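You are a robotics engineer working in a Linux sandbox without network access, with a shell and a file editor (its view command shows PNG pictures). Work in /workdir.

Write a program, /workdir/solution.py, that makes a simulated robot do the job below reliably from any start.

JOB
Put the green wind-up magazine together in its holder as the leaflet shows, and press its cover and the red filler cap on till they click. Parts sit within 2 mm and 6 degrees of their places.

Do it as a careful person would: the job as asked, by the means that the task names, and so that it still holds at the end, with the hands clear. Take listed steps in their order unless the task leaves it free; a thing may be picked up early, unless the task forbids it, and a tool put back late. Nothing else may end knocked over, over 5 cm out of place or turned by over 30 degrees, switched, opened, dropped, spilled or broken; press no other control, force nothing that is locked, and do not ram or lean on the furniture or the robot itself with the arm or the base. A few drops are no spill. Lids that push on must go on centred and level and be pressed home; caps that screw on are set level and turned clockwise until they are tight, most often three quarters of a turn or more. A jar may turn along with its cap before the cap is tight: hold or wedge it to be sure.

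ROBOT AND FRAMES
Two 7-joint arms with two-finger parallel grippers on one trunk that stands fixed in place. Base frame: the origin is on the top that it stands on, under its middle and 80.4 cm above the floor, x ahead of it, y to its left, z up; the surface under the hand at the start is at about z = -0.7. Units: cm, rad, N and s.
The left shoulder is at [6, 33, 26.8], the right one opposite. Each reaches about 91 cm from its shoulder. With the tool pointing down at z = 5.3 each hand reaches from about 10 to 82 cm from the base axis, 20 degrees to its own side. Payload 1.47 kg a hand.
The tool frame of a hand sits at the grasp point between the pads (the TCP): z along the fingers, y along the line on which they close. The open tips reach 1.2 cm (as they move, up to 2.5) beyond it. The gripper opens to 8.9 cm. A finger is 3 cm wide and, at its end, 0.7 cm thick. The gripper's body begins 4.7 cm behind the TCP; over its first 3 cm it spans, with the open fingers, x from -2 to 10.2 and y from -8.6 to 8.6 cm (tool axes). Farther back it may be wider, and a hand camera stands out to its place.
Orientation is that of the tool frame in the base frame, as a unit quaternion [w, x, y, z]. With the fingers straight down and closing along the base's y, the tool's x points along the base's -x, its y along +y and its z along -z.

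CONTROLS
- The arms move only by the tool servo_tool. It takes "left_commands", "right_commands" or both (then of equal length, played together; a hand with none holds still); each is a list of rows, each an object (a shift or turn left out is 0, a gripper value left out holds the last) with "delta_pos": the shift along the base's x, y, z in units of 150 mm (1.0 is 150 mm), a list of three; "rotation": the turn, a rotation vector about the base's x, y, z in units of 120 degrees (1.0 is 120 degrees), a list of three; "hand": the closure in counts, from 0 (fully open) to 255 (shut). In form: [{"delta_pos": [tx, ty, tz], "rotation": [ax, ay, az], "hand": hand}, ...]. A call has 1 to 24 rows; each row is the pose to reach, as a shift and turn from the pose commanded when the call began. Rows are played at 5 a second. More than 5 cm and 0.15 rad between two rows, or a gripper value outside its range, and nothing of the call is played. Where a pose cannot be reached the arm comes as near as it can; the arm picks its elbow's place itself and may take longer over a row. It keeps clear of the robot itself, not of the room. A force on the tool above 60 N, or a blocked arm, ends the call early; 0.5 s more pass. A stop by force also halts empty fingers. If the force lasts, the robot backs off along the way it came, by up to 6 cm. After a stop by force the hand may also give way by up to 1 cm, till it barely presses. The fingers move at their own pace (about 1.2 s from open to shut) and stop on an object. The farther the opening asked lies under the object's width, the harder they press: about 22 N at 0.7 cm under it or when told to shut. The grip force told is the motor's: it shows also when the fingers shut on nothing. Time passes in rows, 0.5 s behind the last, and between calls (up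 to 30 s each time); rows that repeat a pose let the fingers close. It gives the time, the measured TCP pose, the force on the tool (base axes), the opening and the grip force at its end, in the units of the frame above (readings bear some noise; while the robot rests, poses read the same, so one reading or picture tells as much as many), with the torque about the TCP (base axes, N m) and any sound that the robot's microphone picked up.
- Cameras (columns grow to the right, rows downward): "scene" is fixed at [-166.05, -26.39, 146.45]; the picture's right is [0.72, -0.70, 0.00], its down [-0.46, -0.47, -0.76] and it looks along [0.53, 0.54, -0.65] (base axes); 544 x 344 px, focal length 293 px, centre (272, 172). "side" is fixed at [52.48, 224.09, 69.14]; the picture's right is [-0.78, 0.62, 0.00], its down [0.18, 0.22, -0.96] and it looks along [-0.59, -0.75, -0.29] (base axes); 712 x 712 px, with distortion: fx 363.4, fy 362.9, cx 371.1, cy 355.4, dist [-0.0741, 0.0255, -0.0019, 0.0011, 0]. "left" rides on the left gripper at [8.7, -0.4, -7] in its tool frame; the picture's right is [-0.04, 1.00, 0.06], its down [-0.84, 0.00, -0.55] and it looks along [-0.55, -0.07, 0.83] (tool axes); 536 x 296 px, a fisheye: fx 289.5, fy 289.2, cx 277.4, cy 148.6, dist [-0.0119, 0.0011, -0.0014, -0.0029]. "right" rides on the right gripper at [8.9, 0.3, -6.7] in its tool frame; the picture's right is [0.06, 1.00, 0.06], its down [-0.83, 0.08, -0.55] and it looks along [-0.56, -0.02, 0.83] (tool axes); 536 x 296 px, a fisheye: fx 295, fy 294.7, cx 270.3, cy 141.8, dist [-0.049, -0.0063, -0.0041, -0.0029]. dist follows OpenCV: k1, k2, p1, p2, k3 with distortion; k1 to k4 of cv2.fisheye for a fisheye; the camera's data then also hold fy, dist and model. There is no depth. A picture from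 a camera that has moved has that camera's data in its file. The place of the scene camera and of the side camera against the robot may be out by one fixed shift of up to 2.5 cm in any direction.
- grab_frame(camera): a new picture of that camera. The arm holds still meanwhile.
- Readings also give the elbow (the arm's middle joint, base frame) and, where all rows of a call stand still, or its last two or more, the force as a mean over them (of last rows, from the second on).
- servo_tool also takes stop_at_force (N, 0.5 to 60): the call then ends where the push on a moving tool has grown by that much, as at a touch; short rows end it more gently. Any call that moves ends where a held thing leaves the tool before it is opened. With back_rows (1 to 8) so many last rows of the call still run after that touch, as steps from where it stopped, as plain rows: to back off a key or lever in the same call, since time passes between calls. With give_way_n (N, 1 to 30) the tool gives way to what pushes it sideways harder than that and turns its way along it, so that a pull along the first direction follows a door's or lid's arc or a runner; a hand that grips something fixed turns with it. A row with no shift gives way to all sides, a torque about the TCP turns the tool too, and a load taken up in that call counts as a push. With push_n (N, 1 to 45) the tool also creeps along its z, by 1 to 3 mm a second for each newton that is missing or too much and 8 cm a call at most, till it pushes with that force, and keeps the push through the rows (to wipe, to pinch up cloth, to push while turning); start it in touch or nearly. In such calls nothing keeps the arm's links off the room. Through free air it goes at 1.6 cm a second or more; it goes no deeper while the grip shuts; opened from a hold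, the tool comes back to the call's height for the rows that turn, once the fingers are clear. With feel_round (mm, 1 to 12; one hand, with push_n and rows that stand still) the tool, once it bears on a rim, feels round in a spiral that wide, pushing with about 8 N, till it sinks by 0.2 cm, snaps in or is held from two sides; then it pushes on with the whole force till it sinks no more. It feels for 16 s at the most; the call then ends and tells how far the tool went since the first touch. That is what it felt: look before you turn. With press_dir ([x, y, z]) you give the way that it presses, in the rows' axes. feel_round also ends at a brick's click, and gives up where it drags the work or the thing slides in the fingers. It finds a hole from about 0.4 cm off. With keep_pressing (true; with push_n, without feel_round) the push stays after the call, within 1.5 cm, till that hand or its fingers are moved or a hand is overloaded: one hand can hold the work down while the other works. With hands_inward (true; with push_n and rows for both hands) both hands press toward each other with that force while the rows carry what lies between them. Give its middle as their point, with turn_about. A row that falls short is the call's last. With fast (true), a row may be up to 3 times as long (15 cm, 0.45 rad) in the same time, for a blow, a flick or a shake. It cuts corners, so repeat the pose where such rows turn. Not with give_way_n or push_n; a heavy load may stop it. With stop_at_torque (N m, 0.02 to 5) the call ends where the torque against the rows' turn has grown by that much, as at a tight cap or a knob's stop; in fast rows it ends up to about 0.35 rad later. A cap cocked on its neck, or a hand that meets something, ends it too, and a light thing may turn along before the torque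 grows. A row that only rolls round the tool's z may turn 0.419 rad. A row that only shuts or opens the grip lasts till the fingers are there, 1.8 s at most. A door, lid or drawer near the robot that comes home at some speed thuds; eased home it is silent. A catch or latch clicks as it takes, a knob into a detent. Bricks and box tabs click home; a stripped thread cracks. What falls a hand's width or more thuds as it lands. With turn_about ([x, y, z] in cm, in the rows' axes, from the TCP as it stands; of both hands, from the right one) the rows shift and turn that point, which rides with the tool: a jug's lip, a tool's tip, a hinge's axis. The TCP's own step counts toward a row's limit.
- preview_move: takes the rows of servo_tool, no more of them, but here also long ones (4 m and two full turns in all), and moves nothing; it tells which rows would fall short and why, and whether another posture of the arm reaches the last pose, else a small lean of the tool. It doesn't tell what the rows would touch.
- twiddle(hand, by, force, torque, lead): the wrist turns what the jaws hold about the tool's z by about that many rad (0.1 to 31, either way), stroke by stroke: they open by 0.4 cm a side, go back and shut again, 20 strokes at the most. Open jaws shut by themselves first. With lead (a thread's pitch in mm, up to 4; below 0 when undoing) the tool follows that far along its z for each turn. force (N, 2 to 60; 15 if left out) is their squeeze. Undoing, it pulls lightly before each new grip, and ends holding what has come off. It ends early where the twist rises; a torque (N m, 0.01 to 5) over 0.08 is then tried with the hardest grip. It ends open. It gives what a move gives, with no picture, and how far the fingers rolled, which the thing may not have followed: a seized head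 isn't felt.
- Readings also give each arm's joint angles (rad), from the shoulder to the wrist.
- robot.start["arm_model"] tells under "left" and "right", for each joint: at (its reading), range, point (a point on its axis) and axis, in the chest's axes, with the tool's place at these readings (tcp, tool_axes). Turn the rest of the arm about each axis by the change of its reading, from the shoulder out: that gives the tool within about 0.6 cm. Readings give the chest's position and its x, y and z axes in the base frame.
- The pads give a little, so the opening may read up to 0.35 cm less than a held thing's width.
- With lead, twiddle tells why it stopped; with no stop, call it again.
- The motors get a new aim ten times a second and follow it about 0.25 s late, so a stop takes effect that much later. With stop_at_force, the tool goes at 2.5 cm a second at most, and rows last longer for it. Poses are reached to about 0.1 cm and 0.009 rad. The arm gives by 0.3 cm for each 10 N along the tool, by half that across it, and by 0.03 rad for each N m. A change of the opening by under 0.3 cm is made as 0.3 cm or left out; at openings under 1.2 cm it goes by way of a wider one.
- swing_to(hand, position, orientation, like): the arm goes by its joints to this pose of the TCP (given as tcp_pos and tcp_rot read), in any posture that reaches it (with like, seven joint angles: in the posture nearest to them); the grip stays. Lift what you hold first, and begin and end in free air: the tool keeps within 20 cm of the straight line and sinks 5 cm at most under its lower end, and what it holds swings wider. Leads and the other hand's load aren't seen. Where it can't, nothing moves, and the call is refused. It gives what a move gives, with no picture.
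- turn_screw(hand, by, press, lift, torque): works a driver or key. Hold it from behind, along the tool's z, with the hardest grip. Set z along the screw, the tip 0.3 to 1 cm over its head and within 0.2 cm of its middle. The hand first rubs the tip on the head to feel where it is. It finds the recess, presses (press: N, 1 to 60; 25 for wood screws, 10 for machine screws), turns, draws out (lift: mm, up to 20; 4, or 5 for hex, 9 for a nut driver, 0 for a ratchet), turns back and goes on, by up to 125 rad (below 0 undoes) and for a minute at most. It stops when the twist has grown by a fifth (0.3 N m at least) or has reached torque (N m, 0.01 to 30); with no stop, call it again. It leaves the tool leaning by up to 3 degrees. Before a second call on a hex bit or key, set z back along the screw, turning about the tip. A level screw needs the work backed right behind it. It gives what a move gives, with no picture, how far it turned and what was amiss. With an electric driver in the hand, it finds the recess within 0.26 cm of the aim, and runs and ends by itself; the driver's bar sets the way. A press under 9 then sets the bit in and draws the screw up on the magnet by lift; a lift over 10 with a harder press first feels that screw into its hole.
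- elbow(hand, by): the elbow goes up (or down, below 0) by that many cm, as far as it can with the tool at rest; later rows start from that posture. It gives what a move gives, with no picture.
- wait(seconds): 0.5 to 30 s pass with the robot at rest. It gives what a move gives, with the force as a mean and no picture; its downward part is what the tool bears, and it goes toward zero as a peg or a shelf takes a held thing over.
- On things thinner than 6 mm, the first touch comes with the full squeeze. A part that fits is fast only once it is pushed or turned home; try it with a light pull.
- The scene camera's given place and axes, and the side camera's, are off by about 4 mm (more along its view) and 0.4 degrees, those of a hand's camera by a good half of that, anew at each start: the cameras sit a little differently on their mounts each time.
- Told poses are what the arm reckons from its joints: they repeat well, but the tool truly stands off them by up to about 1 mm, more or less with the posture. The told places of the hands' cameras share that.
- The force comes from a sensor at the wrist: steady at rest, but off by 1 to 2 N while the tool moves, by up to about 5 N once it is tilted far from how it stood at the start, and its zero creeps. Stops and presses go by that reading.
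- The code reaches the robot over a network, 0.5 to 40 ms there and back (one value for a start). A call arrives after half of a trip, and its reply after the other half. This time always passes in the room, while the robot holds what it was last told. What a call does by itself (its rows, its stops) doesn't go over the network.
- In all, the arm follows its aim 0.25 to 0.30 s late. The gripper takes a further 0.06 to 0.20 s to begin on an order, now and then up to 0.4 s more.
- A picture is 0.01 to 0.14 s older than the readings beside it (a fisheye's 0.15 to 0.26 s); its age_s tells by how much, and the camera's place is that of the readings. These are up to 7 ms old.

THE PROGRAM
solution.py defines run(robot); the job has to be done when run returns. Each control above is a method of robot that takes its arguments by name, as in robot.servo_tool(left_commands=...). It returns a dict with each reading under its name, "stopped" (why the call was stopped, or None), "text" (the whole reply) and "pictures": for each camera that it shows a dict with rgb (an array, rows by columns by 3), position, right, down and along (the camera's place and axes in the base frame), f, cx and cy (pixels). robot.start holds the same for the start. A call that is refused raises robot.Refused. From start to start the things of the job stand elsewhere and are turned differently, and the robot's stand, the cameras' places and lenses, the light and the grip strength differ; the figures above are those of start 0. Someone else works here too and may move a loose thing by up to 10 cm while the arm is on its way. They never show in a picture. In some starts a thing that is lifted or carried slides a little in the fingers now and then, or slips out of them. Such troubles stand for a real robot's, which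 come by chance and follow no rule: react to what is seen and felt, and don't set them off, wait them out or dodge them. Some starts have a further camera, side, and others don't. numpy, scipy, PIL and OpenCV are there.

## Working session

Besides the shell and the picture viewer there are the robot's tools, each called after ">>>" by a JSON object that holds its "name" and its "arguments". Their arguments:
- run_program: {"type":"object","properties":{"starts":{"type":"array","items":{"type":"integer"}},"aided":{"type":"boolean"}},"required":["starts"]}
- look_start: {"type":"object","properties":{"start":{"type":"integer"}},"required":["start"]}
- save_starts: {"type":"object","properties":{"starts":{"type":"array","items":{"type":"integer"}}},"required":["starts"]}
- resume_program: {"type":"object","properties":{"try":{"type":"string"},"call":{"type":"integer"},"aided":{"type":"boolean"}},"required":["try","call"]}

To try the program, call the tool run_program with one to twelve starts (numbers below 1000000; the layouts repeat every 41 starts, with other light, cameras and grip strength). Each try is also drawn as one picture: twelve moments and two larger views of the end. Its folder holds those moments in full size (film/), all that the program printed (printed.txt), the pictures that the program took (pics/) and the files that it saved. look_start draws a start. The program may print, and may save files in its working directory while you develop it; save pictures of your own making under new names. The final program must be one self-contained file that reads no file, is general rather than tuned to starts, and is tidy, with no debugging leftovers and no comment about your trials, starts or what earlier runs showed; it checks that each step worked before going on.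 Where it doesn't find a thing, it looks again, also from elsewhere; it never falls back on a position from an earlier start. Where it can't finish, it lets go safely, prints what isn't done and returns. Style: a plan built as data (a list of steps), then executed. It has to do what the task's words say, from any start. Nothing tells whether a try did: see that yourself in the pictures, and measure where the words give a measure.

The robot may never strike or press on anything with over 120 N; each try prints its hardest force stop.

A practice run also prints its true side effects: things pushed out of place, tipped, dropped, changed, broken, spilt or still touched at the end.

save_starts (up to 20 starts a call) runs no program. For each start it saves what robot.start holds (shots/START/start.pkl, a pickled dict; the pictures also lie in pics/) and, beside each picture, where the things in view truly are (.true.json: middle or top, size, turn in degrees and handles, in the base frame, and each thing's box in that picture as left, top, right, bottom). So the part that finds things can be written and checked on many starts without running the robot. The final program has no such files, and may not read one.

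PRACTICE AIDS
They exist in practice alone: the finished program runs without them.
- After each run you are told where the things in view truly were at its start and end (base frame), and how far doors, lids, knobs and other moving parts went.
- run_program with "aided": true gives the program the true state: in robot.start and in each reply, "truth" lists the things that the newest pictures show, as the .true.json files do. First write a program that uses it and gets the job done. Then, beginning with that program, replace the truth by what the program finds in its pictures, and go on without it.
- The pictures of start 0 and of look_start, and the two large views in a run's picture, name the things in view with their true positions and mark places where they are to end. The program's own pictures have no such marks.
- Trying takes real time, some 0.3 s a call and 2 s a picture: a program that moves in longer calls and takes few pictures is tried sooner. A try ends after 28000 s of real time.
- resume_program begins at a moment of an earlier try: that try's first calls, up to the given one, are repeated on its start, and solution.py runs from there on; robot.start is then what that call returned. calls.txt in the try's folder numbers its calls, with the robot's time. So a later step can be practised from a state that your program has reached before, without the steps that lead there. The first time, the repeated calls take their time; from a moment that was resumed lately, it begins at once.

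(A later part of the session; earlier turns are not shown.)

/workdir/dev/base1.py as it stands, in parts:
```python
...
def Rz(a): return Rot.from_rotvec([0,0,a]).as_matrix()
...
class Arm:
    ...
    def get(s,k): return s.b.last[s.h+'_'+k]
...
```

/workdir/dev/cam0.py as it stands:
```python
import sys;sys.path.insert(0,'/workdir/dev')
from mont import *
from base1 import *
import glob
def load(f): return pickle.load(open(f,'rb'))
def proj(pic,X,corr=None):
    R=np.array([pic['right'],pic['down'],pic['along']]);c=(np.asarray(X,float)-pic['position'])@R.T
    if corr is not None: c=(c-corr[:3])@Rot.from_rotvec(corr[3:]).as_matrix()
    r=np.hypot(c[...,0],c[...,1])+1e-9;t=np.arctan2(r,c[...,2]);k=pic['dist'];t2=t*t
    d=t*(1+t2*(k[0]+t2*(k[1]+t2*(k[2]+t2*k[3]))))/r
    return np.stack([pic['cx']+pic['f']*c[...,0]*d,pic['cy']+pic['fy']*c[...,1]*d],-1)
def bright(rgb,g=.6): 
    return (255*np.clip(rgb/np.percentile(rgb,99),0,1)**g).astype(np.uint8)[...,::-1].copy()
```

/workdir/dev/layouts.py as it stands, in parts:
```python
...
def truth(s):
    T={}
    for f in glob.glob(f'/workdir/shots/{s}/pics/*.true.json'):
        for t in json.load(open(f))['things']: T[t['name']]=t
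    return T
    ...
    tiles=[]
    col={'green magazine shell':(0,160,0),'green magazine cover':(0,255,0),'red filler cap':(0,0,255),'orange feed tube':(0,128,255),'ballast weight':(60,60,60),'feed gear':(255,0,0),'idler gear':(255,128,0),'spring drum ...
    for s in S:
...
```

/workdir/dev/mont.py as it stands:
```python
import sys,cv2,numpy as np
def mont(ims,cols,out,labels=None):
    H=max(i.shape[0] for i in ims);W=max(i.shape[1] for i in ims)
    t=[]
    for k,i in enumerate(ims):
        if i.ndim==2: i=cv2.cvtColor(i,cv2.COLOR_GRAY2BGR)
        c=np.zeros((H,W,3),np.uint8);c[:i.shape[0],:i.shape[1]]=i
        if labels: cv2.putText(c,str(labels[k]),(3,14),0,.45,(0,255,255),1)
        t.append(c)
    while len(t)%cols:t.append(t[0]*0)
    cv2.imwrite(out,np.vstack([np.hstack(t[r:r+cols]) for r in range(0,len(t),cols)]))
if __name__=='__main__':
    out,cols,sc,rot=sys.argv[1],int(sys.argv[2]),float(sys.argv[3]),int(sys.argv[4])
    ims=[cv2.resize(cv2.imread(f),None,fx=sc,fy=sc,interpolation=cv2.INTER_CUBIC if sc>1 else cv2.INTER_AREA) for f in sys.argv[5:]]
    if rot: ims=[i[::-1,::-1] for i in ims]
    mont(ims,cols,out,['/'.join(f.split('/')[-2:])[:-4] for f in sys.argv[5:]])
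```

View /workdir/dev/a.png

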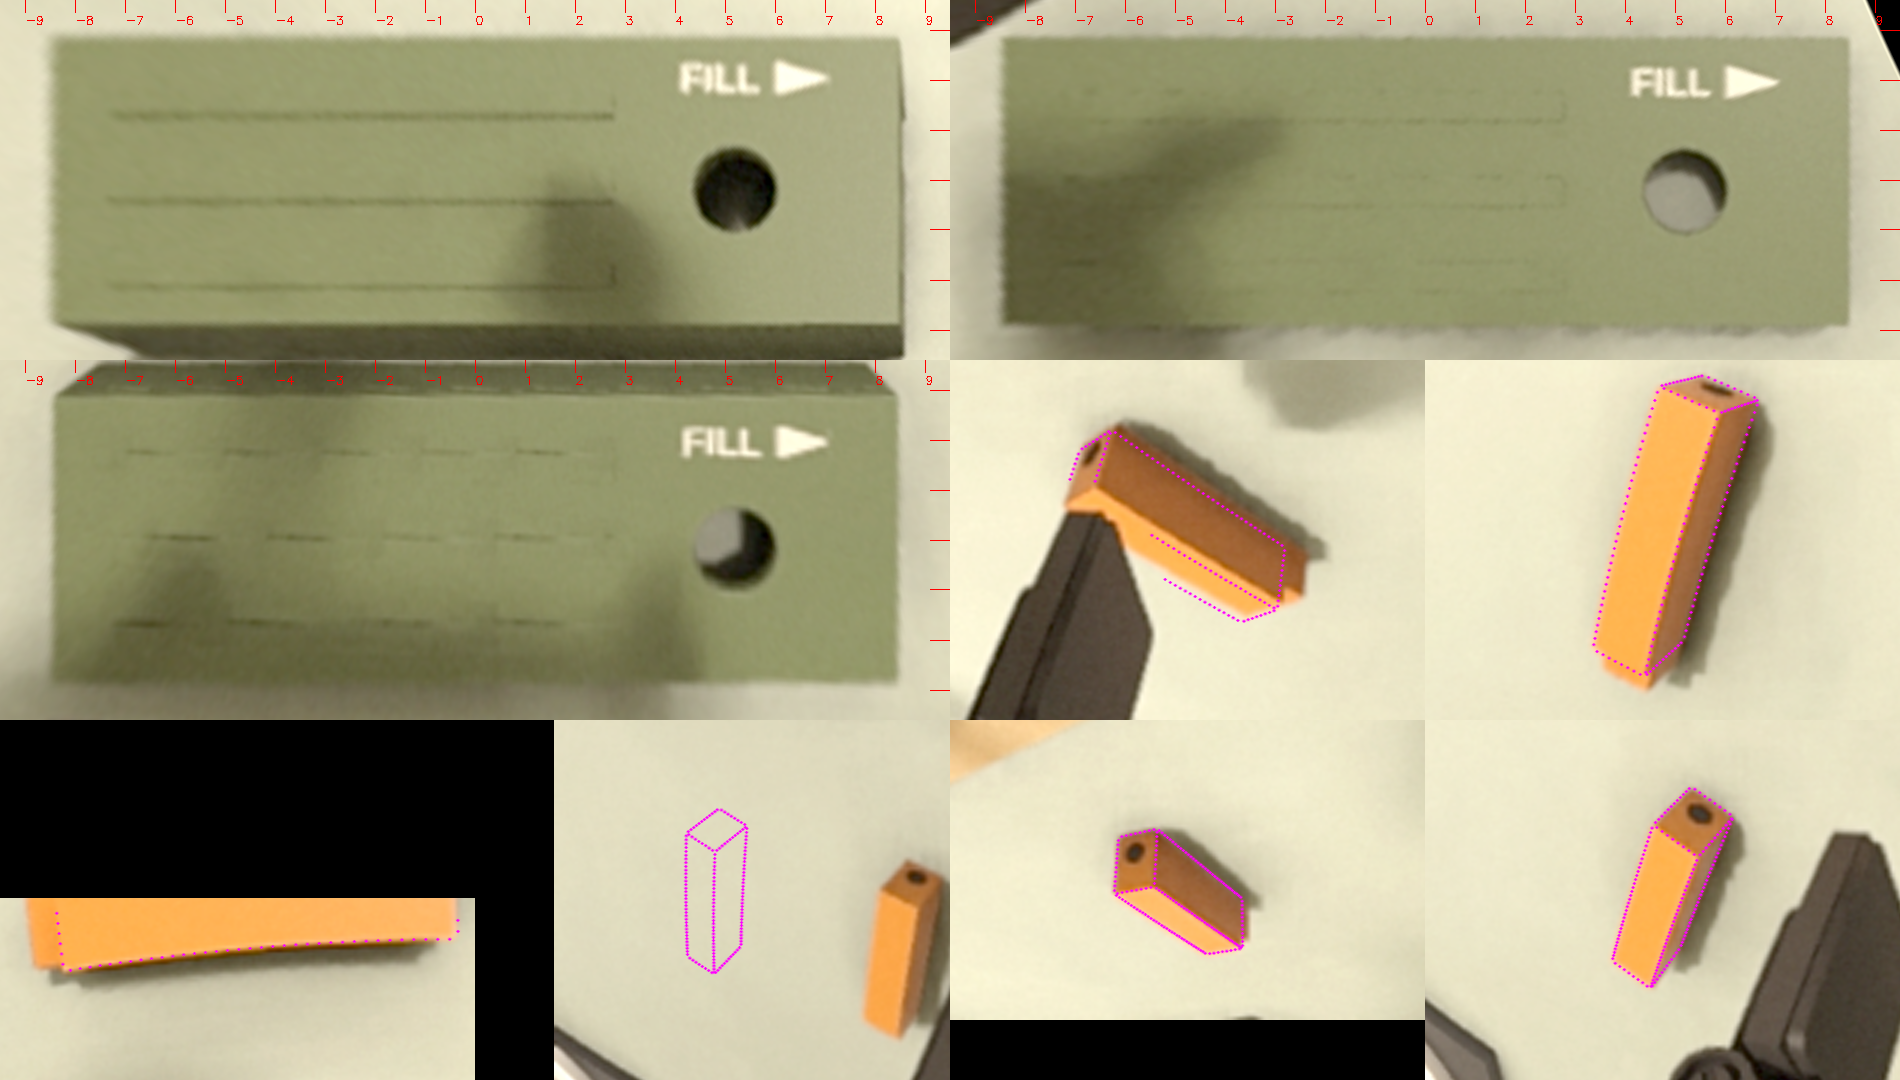

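```bash
cd /workdir
python - <<'E'
import sys;sys.path.insert(0,'dev')
from cam0 import *
from layouts import truth
ims=[];L=[]
for s in list(range(43))+[82,83]:
    T=truth(s)
    g=lambda n:T[n]['size'] if n in T else None
    tall=[(n[:10],t['foot_top_z'][1]) for n,t in T.items() if 'foot_top_z' in t and t['foot_top_z'][1]>16]
    print(s,g('green magazine shell'),g('green magazine cover'),g('spring drum'),g('orange feed tube'),g('ballast weight'),g('red filler cap'),tall[:1])
    if s<41 and s%2==0:
        p=load(f'shots/{s}/start.pkl')['pictures'];p=p['scene']['rgb'];ims.append(cv2.resize(bright(p,.8),(380,240),interpolation=cv2.INTER_AREA));L.append(s)
mont(ims[:20],5,'dev/a.png',L)
E
```

```text
0 [17.3, 5.9, 2.0] [17.3, 5.9, 1.6] [3.8, 3.8, 1.8] [6.0, 1.2, 1.8] [3.9, 2.2, 1.8] [2.3, 2.3, 1.6] [('magazine l', 28.1)]
1 [16.7, 5.7, 1.9] [16.7, 5.7, 1.5] [3.7, 3.7, 1.8] [5.8, 1.2, 1.8] [3.7, 2.2, 1.8] [2.3, 2.3, 1.5] [('magazine l', 25.7)]
2 [16.6, 5.7, 1.9] [16.6, 5.7, 1.5] [3.7, 3.7, 1.8] [5.8, 1.2, 1.8] [3.7, 2.1, 1.8] [2.2, 2.2, 1.5] [('magazine l', 26.8)]
3 [17.6, 6.0, 2.0] [17.6, 6.0, 1.6] [3.9, 3.9, 1.9] [6.1, 1.2, 1.9] [3.9, 2.3, 1.9] [2.4, 2.4, 1.6] [('magazine l', 27.9)]
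4 [16.9, 5.8, 1.9] [16.9, 5.8, 1.5] [3.8, 3.8, 1.8] [5.9, 1.2, 1.8] None [2.3, 2.3, 1.5] [('magazine l', 26.1)]
5 [17.5, 6.0, 2.0] [17.5, 6.0, 1.6] [3.9, 3.9, 1.9] [6.1, 1.2, 1.9] [3.9, 2.3, 1.9] [2.4, 2.4, 1.6] [('magazine l', 27.6)]
6 [18.4, 6.3, 2.1] [18.4, 6.3, 1.7] [4.1, 4.1, 2.0] [6.4, 1.3, 2.0] [4.1, 2.4, 2.0] [2.5, 2.5, 1.7] [('magazine l', 26.1)]
7 None [18.4, 6.3, 1.7] [4.1, 4.1, 1.9] [6.4, 1.3, 1.9] [4.1, 2.4, 1.9] [2.5, 2.5, 1.7] [('loader lea', 29.1)]
8 [16.6, 5.7, 1.9] [16.6, 5.7, 1.5] [3.7, 3.7, 1.8] [5.8, 1.2, 1.8] [3.7, 2.2, 1.8] [2.3, 2.3, 1.5] [('magazine l', 27.3)]
9 [17.0, 5.8, 2.2] [17.0, 5.8, 1.7] [3.8, 3.8, 2.0] [5.9, 1.2, 2.0] [3.8, 2.2, 2.0] [2.3, 2.3, 1.7] [('magazine l', 28.3)]
10 [18.3, 6.3, 2.1] [18.3, 6.3, 1.7] [4.1, 4.1, 1.9] [6.4, 1.3, 1.9] [4.1, 2.4, 1.9] [2.5, 2.5, 1.7] [('magazine l', 27.1)]
11 [15.6, 5.3, 1.9] [15.6, 5.3, 1.5] [3.5, 3.5, 1.7] [5.4, 1.1, 1.7] [3.5, 2.0, 1.7] [2.1, 2.1, 1.5] [('loader lea', 22.5)]
12 [16.8, 5.7, 1.9] [16.8, 5.7, 1.5] [3.7, 3.7, 1.8] [5.8, 1.2, 1.8] [3.8, 2.2, 1.8] [2.3, 2.3, 1.5] []
13 [16.3, 5.6, 1.9] [16.3, 5.6, 1.5] [3.6, 3.6, 1.7] [5.7, 1.2, 1.7] [3.6, 2.1, 1.7] [2.2, 2.2, 1.5] [('magazine l', 28.0)]
14 [17.4, 5.9, 2.0] [17.4, 5.9, 1.6] [3.9, 3.9, 1.8] [6.0, 1.2, 1.8] [3.9, 2.2, 1.8] [2.4, 2.4, 1.5] [('magazine l', 25.4)]
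15 [18.2, 6.2, 2.0] [18.2, 6.2, 1.6] [4.0, 4.0, 1.8] [6.3, 1.3, 1.8] [4.1, 2.3, 1.8] [2.5, 2.5, 1.5] [('magazine l', 25.0)]
16 [15.4, 5.2, 1.8] [15.4, 5.2, 1.4] [3.4, 3.4, 1.6] [5.3, 1.1, 1.6] [3.4, 2.0, 1.6] [2.1, 2.1, 1.4] [('magazine l', 25.9)]
17 [17.1, 5.8, 2.0] [17.1, 5.8, 1.6] [3.8, 3.8, 1.9] [5.9, 1.2, 1.9] [3.8, 2.2, 1.9] [2.3, 2.3, 1.6] [('magazine l', 27.6)]
18 [16.5, 5.6, 1.9] [16.5, 5.6, 1.5] [3.7, 3.7, 1.8] [5.7, 1.2, 1.8] [3.7, 2.1, 1.8] [2.2, 2.2, 1.5] [('magazine l', 24.7)]
19 [17.8, 6.1, 2.0] [17.8, 6.1, 1.6] [4.0, 4.0, 1.9] [6.2, 1.3, 1.9] [4.0, 2.3, 1.9] [2.4, 2.4, 1.6] [('magazine l', 27.0)]
20 [17.7, 6.1, 1.9] [17.7, 6.1, 1.5] [3.9, 3.9, 1.7] [6.2, 1.3, 1.7] [4.0, 2.3, 1.7] [2.4, 2.4, 1.5] [('magazine l', 28.8)]
21 [17.8, 6.1, 2.0] [17.8, 6.1, 1.6] [4.0, 4.0, 1.9] [6.2, 1.3, 1.9] [4.0, 2.3, 1.9] [2.4, 2.4, 1.6] [('magazine l', 28.8)]
22 [17.3, 5.9, 2.0] [17.3, 5.9, 1.6] [3.8, 3.8, 1.8] [6.0, 1.2, 1.8] [3.9, 2.2, 1.8] [2.3, 2.3, 1.6] [('magazine l', 26.0)]
23 [18.2, 6.2, 2.2] [18.2, 6.2, 1.7] [4.0, 4.0, 2.0] [6.3, 1.3, 2.0] [4.1, 2.4, 2.0] [2.5, 2.5, 1.7] [('magazine l', 30.1)]
24 [15.5, 5.3, 2.0] [15.5, 5.3, 1.6] [3.5, 3.5, 1.8] [5.4, 1.1, 1.8] [3.5, 2.0, 1.8] [2.1, 2.1, 1.6] [('magazine l', 25.5)]
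25 [16.4, 5.6, 1.9] [16.4, 5.6, 1.5] [3.6, 3.6, 1.7] [5.7, 1.2, 1.7] [3.7, 2.1, 1.7] [2.2, 2.2, 1.5] [('magazine l', 25.7)]
26 [18.0, 6.1, 2.3] [18.0, 6.1, 1.8] [4.0, 4.0, 2.1] [6.3, 1.3, 2.1] [4.0, 2.3, 2.1] [2.4, 2.4, 1.8] [('magazine l', 26.4)]
27 None [16.2, 5.5, 1.5] [3.6, 3.6, 1.7] [5.6, 1.1, 1.7] [3.6, 2.1, 1.7] [2.2, 2.2, 1.5] [('magazine l', 25.3)]
28 [16.3, 5.6, 1.9] [16.3, 5.6, 1.5] [3.6, 3.6, 1.7] [5.7, 1.2, 1.7] [3.6, 2.1, 1.7] [2.2, 2.2, 1.5] [('magazine l', 25.0)]
29 None [17.8, 6.1, 1.6] [4.0, 4.0, 1.9] [6.2, 1.3, 1.9] [4.0, 2.3, 1.9] [2.4, 2.4, 1.6] [('magazine l', 26.3)]
30 [16.7, 5.7, 2.2] [16.7, 5.7, 1.7] [3.7, 3.7, 2.0] [5.8, 1.2, 2.0] [3.7, 2.2, 2.0] [2.3, 2.3, 1.7] [('magazine l', 25.2)]
31 None [17.0, 5.8, 1.6] [3.8, 3.8, 1.8] [5.9, 1.2, 1.8] [3.8, 2.2, 1.8] [2.3, 2.3, 1.5] [('loader lea', 26.4)]
32 [17.5, 6.0, 2.0] [17.5, 6.0, 1.6] [3.9, 3.9, 1.9] [6.1, 1.2, 1.9] [3.9, 2.3, 1.9] [2.4, 2.4, 1.6] [('magazine l', 28.6)]
33 [16.9, 5.7, 1.9] [16.9, 5.7, 1.5] [3.7, 3.7, 1.8] [5.8, 1.2, 1.8] [3.8, 2.2, 1.8] [2.3, 2.3, 1.5] [('magazine l', 30.1)]
34 [17.3, 5.9, 2.2] [17.3, 5.9, 1.8] [3.8, 3.8, 2.0] [6.0, 1.2, 2.0] [3.9, 2.2, 2.0] [2.3, 2.3, 1.7] [('magazine l', 28.5)]
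35 None [18.3, 6.2, 1.8] [4.1, 4.1, 2.0] [6.4, 1.3, 2.0] [4.1, 2.4, 2.0] [2.5, 2.5, 1.7] []
36 [17.3, 5.9, 2.0] [17.3, 5.9, 1.6] [3.8, 3.8, 1.8] [6.0, 1.2, 1.8] [3.9, 2.2, 1.8] [2.3, 2.3, 1.6] [('magazine l', 27.9)]
37 [17.4, 5.9, 2.0] [17.4, 5.9, 1.6] [3.9, 3.9, 1.8] [6.0, 1.2, 1.8] [3.9, 2.3, 1.8] [2.4, 2.4, 1.6] [('magazine l', 29.2)]
38 [18.3, 6.3, 2.1] [18.3, 6.3, 1.7] [4.1, 4.1, 2.0] [6.4, 1.3, 2.0] [4.1, 2.4, 2.0] [2.5, 2.5, 1.7] [('magazine l', 25.7)]
39 [17.9, 6.1, 2.0] [17.9, 6.1, 1.6] [4.0, 4.0, 1.9] [6.2, 1.3, 1.9] [4.0, 2.3, 1.9] [2.4, 2.4, 1.6] [('magazine l', 28.4)]
40 [17.8, 6.1, 1.9] [17.8, 6.1, 1.5] [4.0, 4.0, 1.8] [6.2, 1.3, 1.8] [4.0, 2.3, 1.8] [2.4, 2.4, 1.5] [('magazine l', 29.0)]
41 [17.3, 5.9, 2.0] [17.3, 5.9, 1.6] [3.8, 3.8, 1.8] [6.0, 1.2, 1.8] [3.9, 2.2, 1.8] [2.3, 2.3, 1.6] [('magazine l', 28.1)]
42 [16.7, 5.7, 1.9] [16.7, 5.7, 1.5] [3.7, 3.7, 1.8] [5.8, 1.2, 1.8] [3.7, 2.2, 1.8] [2.3, 2.3, 1.5] [('magazine l', 25.7)]
82 [17.3, 5.9, 2.0] [17.3, 5.9, 1.6] [3.8, 3.8, 1.8] [6.0, 1.2, 1.8] [3.9, 2.2, 1.8] [2.3, 2.3, 1.6] [('magazine l', 28.1)]
83 [16.7, 5.7, 1.9] [16.7, 5.7, 1.5] [3.7, 3.7, 1.8] [5.8, 1.2, 1.8] [3.7, 2.2, 1.8] [2.3, 2.3, 1.5] [('magazine l', 25.7)]
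```

View /workdir/dev/a.png

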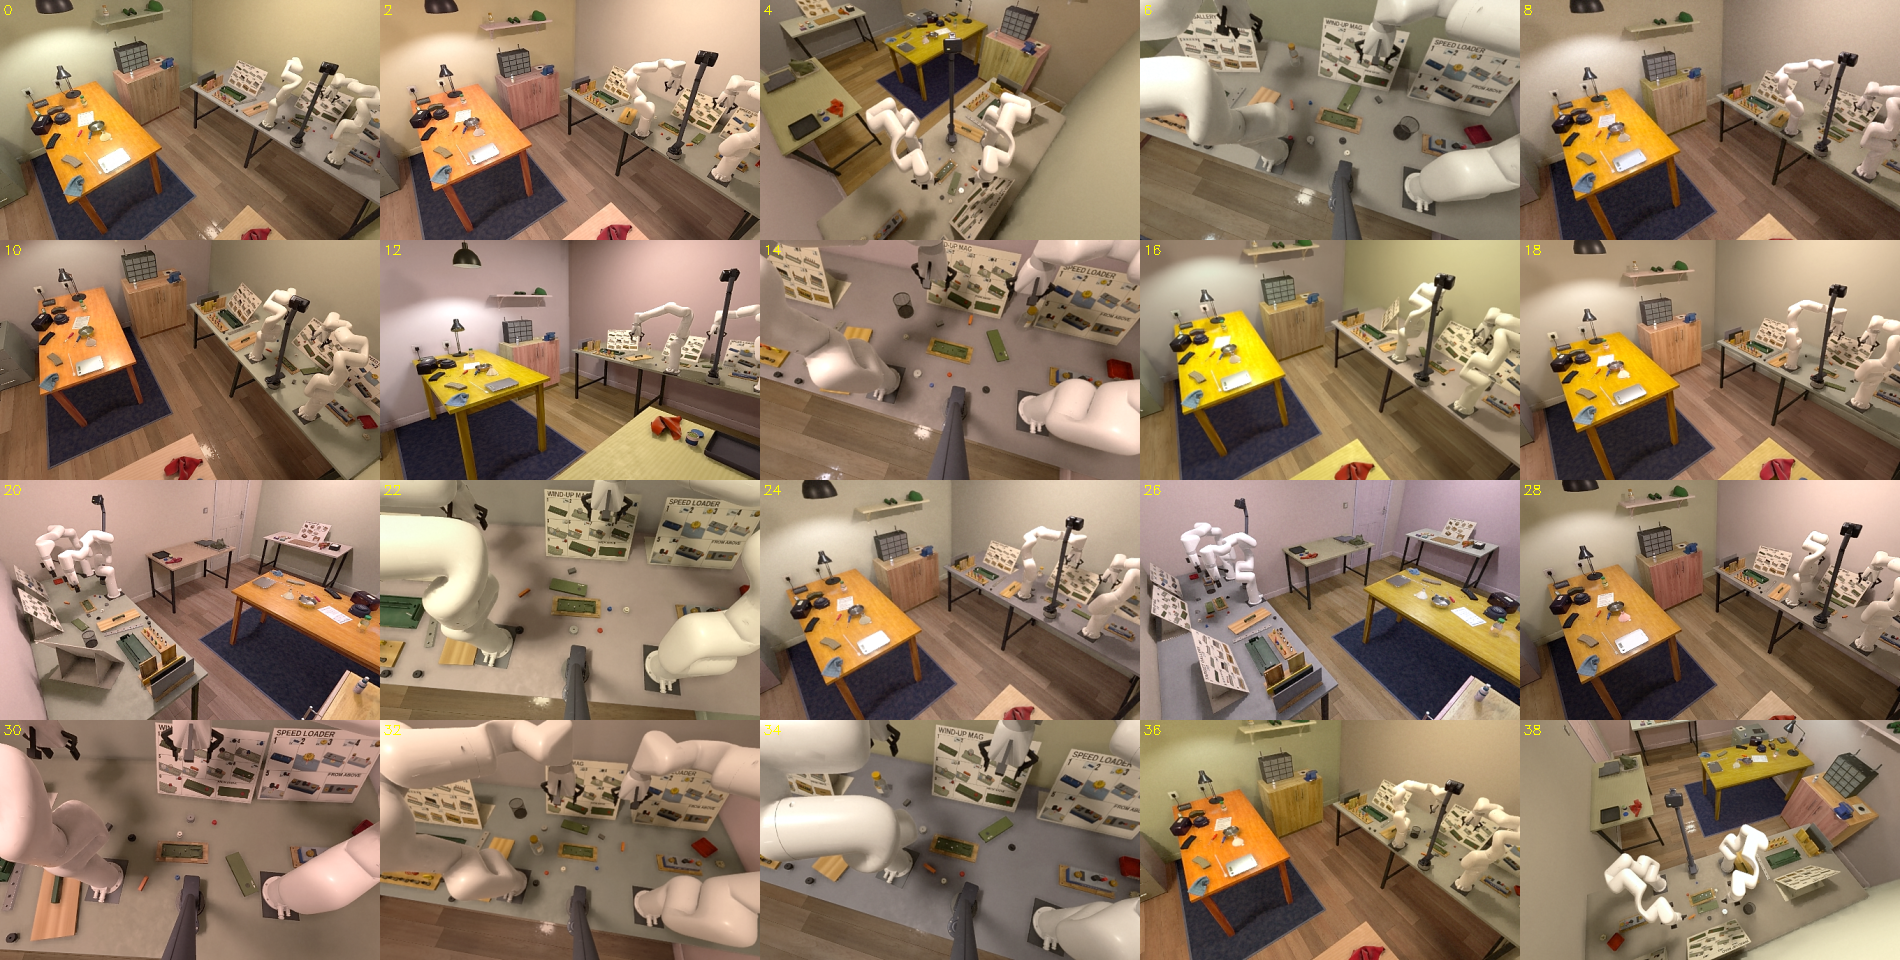

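```bash
cd /workdir && cat > dev/t8.py <<'E'
import sys;sys.path.insert(0,'dev')
from cam0 import *
from layouts import truth
def projany(p,X):
    if p.get('model','').startswith('fish') or 'fish' in p.get('model',''): return proj(p,X)
    c=(X-p['position'])@np.array([p['right'],p['down'],p['along']]).T
    K=np.array([[p['f'],0,p['cx']],[0,p.get('fy',p['f']),p['cy']],[0,0,1]])
    uv=cv2.projectPoints(c.reshape(-1,3),np.zeros(3),np.zeros(3),K,np.array(p.get('dist',np.zeros(5)),float))[0].reshape(X.shape[:-1]+(2,))
    uv[c[...,2]<.5*np.linalg.norm(c,axis=-1)]=-9
    return uv
if __name__=='__main__':
  ims=[];L=[]
  Y,X=np.meshgrid(np.arange(110,-100,-.45),np.arange(120,-50,-.45))
  for s in (4,27,29,20,7,35):
    st=load(f'shots/{s}/start.pkl');T=truth(s)
    print(s,st['left_tcp_pos'],st['right_tcp_pos'],[(n,t['centre'],t['yaw']) for n,t in T.items() if 'leaflet' in n])
    for c in(('scene','side','left') if s in(4,27,29) else ('scene',)):
        if c not in st['pictures']: c='right'
        p=st['pictures'][c]
        im=cv2.remap(bright(p['rgb']),projany(p,np.stack([X,Y,0*X-.5],-1)).astype(np.float32),None,cv2.INTER_LINEAR)
        P=lambda x,y:(int((110-y)/.45),int((120-x)/.45))
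        for y in(33,-33):
            for r in(6,50): cv2.circle(im,P(6,y),int(r/.45),(0,0,255),1)
        for h in('left','right'): cv2.drawMarker(im,P(*st[h+'_tcp_pos'][:2]),(255,0,0),0,8)
        ims.append(im);L.append(f'{s} {c}')
  mont(ims,3,'dev/a.png',L)
E
python dev/t8.py
```

```text
4 [43.91, 14.46, 26.26] [42.28, -18.81, 24.18] [('magazine leaflet', [54.8, 16.1, 12.7], -47.0)]
27 [45.34, 9.18, 25.66] [43.37, -33.04, 25.65] [('magazine leaflet', [40.7, 15.9, 12.3], -53.0), ('loader leaflet', [70.9, -22.9, 12.3], -51.0)]
29 [38.88, 4.97, 28.11] [54.98, -33.05, 21.6] [('magazine leaflet', [47.4, 14.6, 12.8], -46.0)]
20 [40.15, 49.95, 29.04] [45.61, 7.88, 28.47] [('magazine leaflet', [68.4, 36.0, 14.2], -93.0), ('loader leaflet', [63.5, -20.6, 14.2], -94.0)]
7 [18.65, 70.97, 31.84] [46.21, 1.65, 30.66] [('loader leaflet', [64.2, -10.6, 14.4], -88.0)]
35 [6.8, 73.02, 31.37] [39.0, 3.59, 33.59] []
```

View /workdir/dev/a.png

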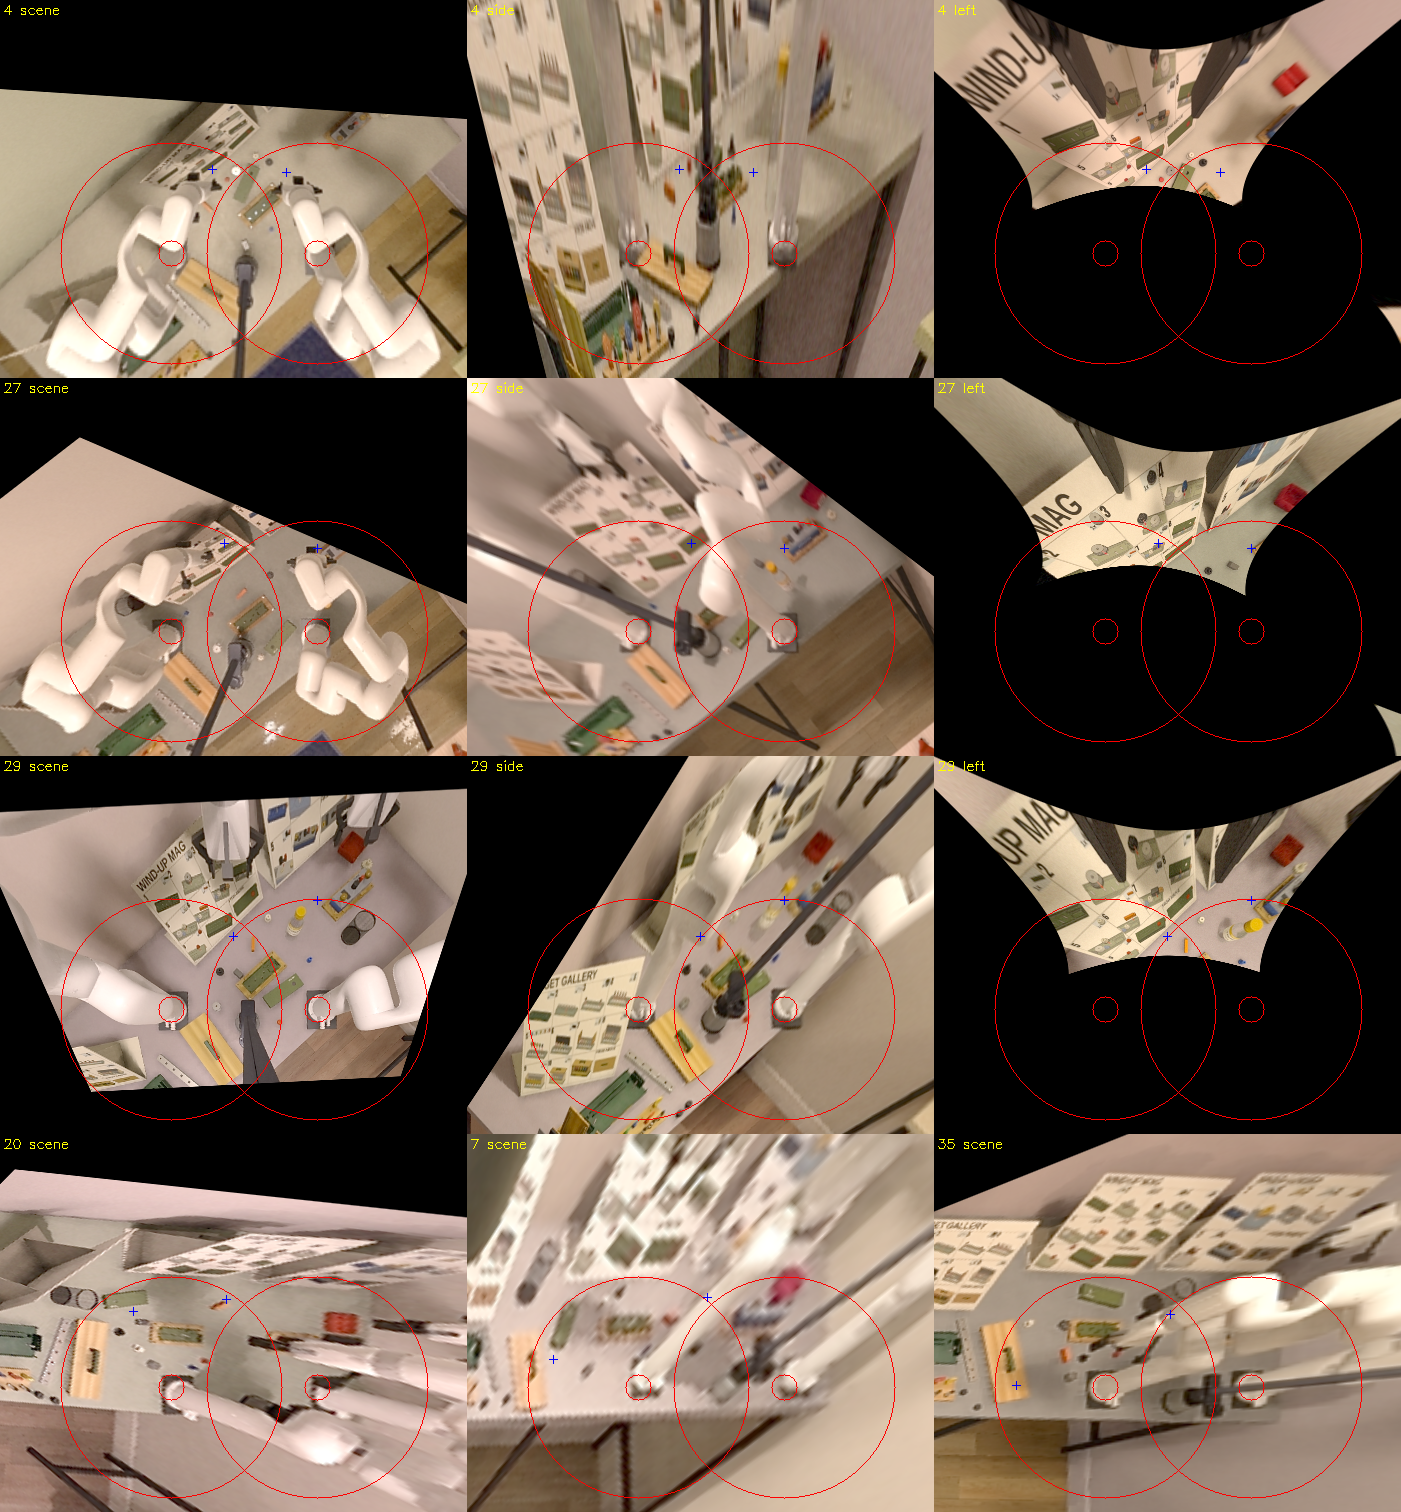

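```bash
cd /workdir
python - <<'E'
import sys;sys.path.insert(0,'dev')
from cam0 import *
from layouts import truth
N=['spring drum','winding wheel','idler gear','feed gear','orange feed tube','ballast weight','green magazine cover','red filler cap']
im=np.full((700,1200,3),255,np.uint8);P=lambda p:(int(600+p[0]*8),int(450-p[1]*8))
for s in list(range(43))+[82,83]:
    T=truth(s)
    if 'green magazine shell' not in T: continue
    sh=T['green magazine shell'];R=Rz(np.radians(sh['yaw']))
    for n,t in T.items():
        p=(np.array(t.get('centre') or t['top'])-sh['centre'])@R
        if n in N: cv2.circle(im,P(p),3,(0,160,0) if 'cover' in n else (255,0,0),-1)
        elif 'leaflet' in n:
            Q=Rz(np.radians(t['yaw']-sh['yaw']));cv2.polylines(im,[np.array([P(p+Q@(np.array(t['size'])*[a,b,0]/2)) for a,b in((1,1),(1,-1),(-1,-1),(-1,1))])],True,(150,150,150))
        elif 'pot' in n or 'bottle' in n: cv2.circle(im,P(p),int(t['size'][0]*4),(0,0,255),1)
        else: cv2.circle(im,P(p),2,(0,0,0),-1)
for x in range(-70,71,10): cv2.putText(im,str(x),P((x,-28)),0,.4,(0,0,0))
for y in range(-20,51,10): cv2.putText(im,str(y),P((-74,y)),0,.4,(0,0,0))
cv2.ellipse(im,P((0,0)),(65*8,36*8),0,0,360,(0,128,255))
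cv2.imwrite('dev/a.png',im)
E
```

```text
(no output)
```

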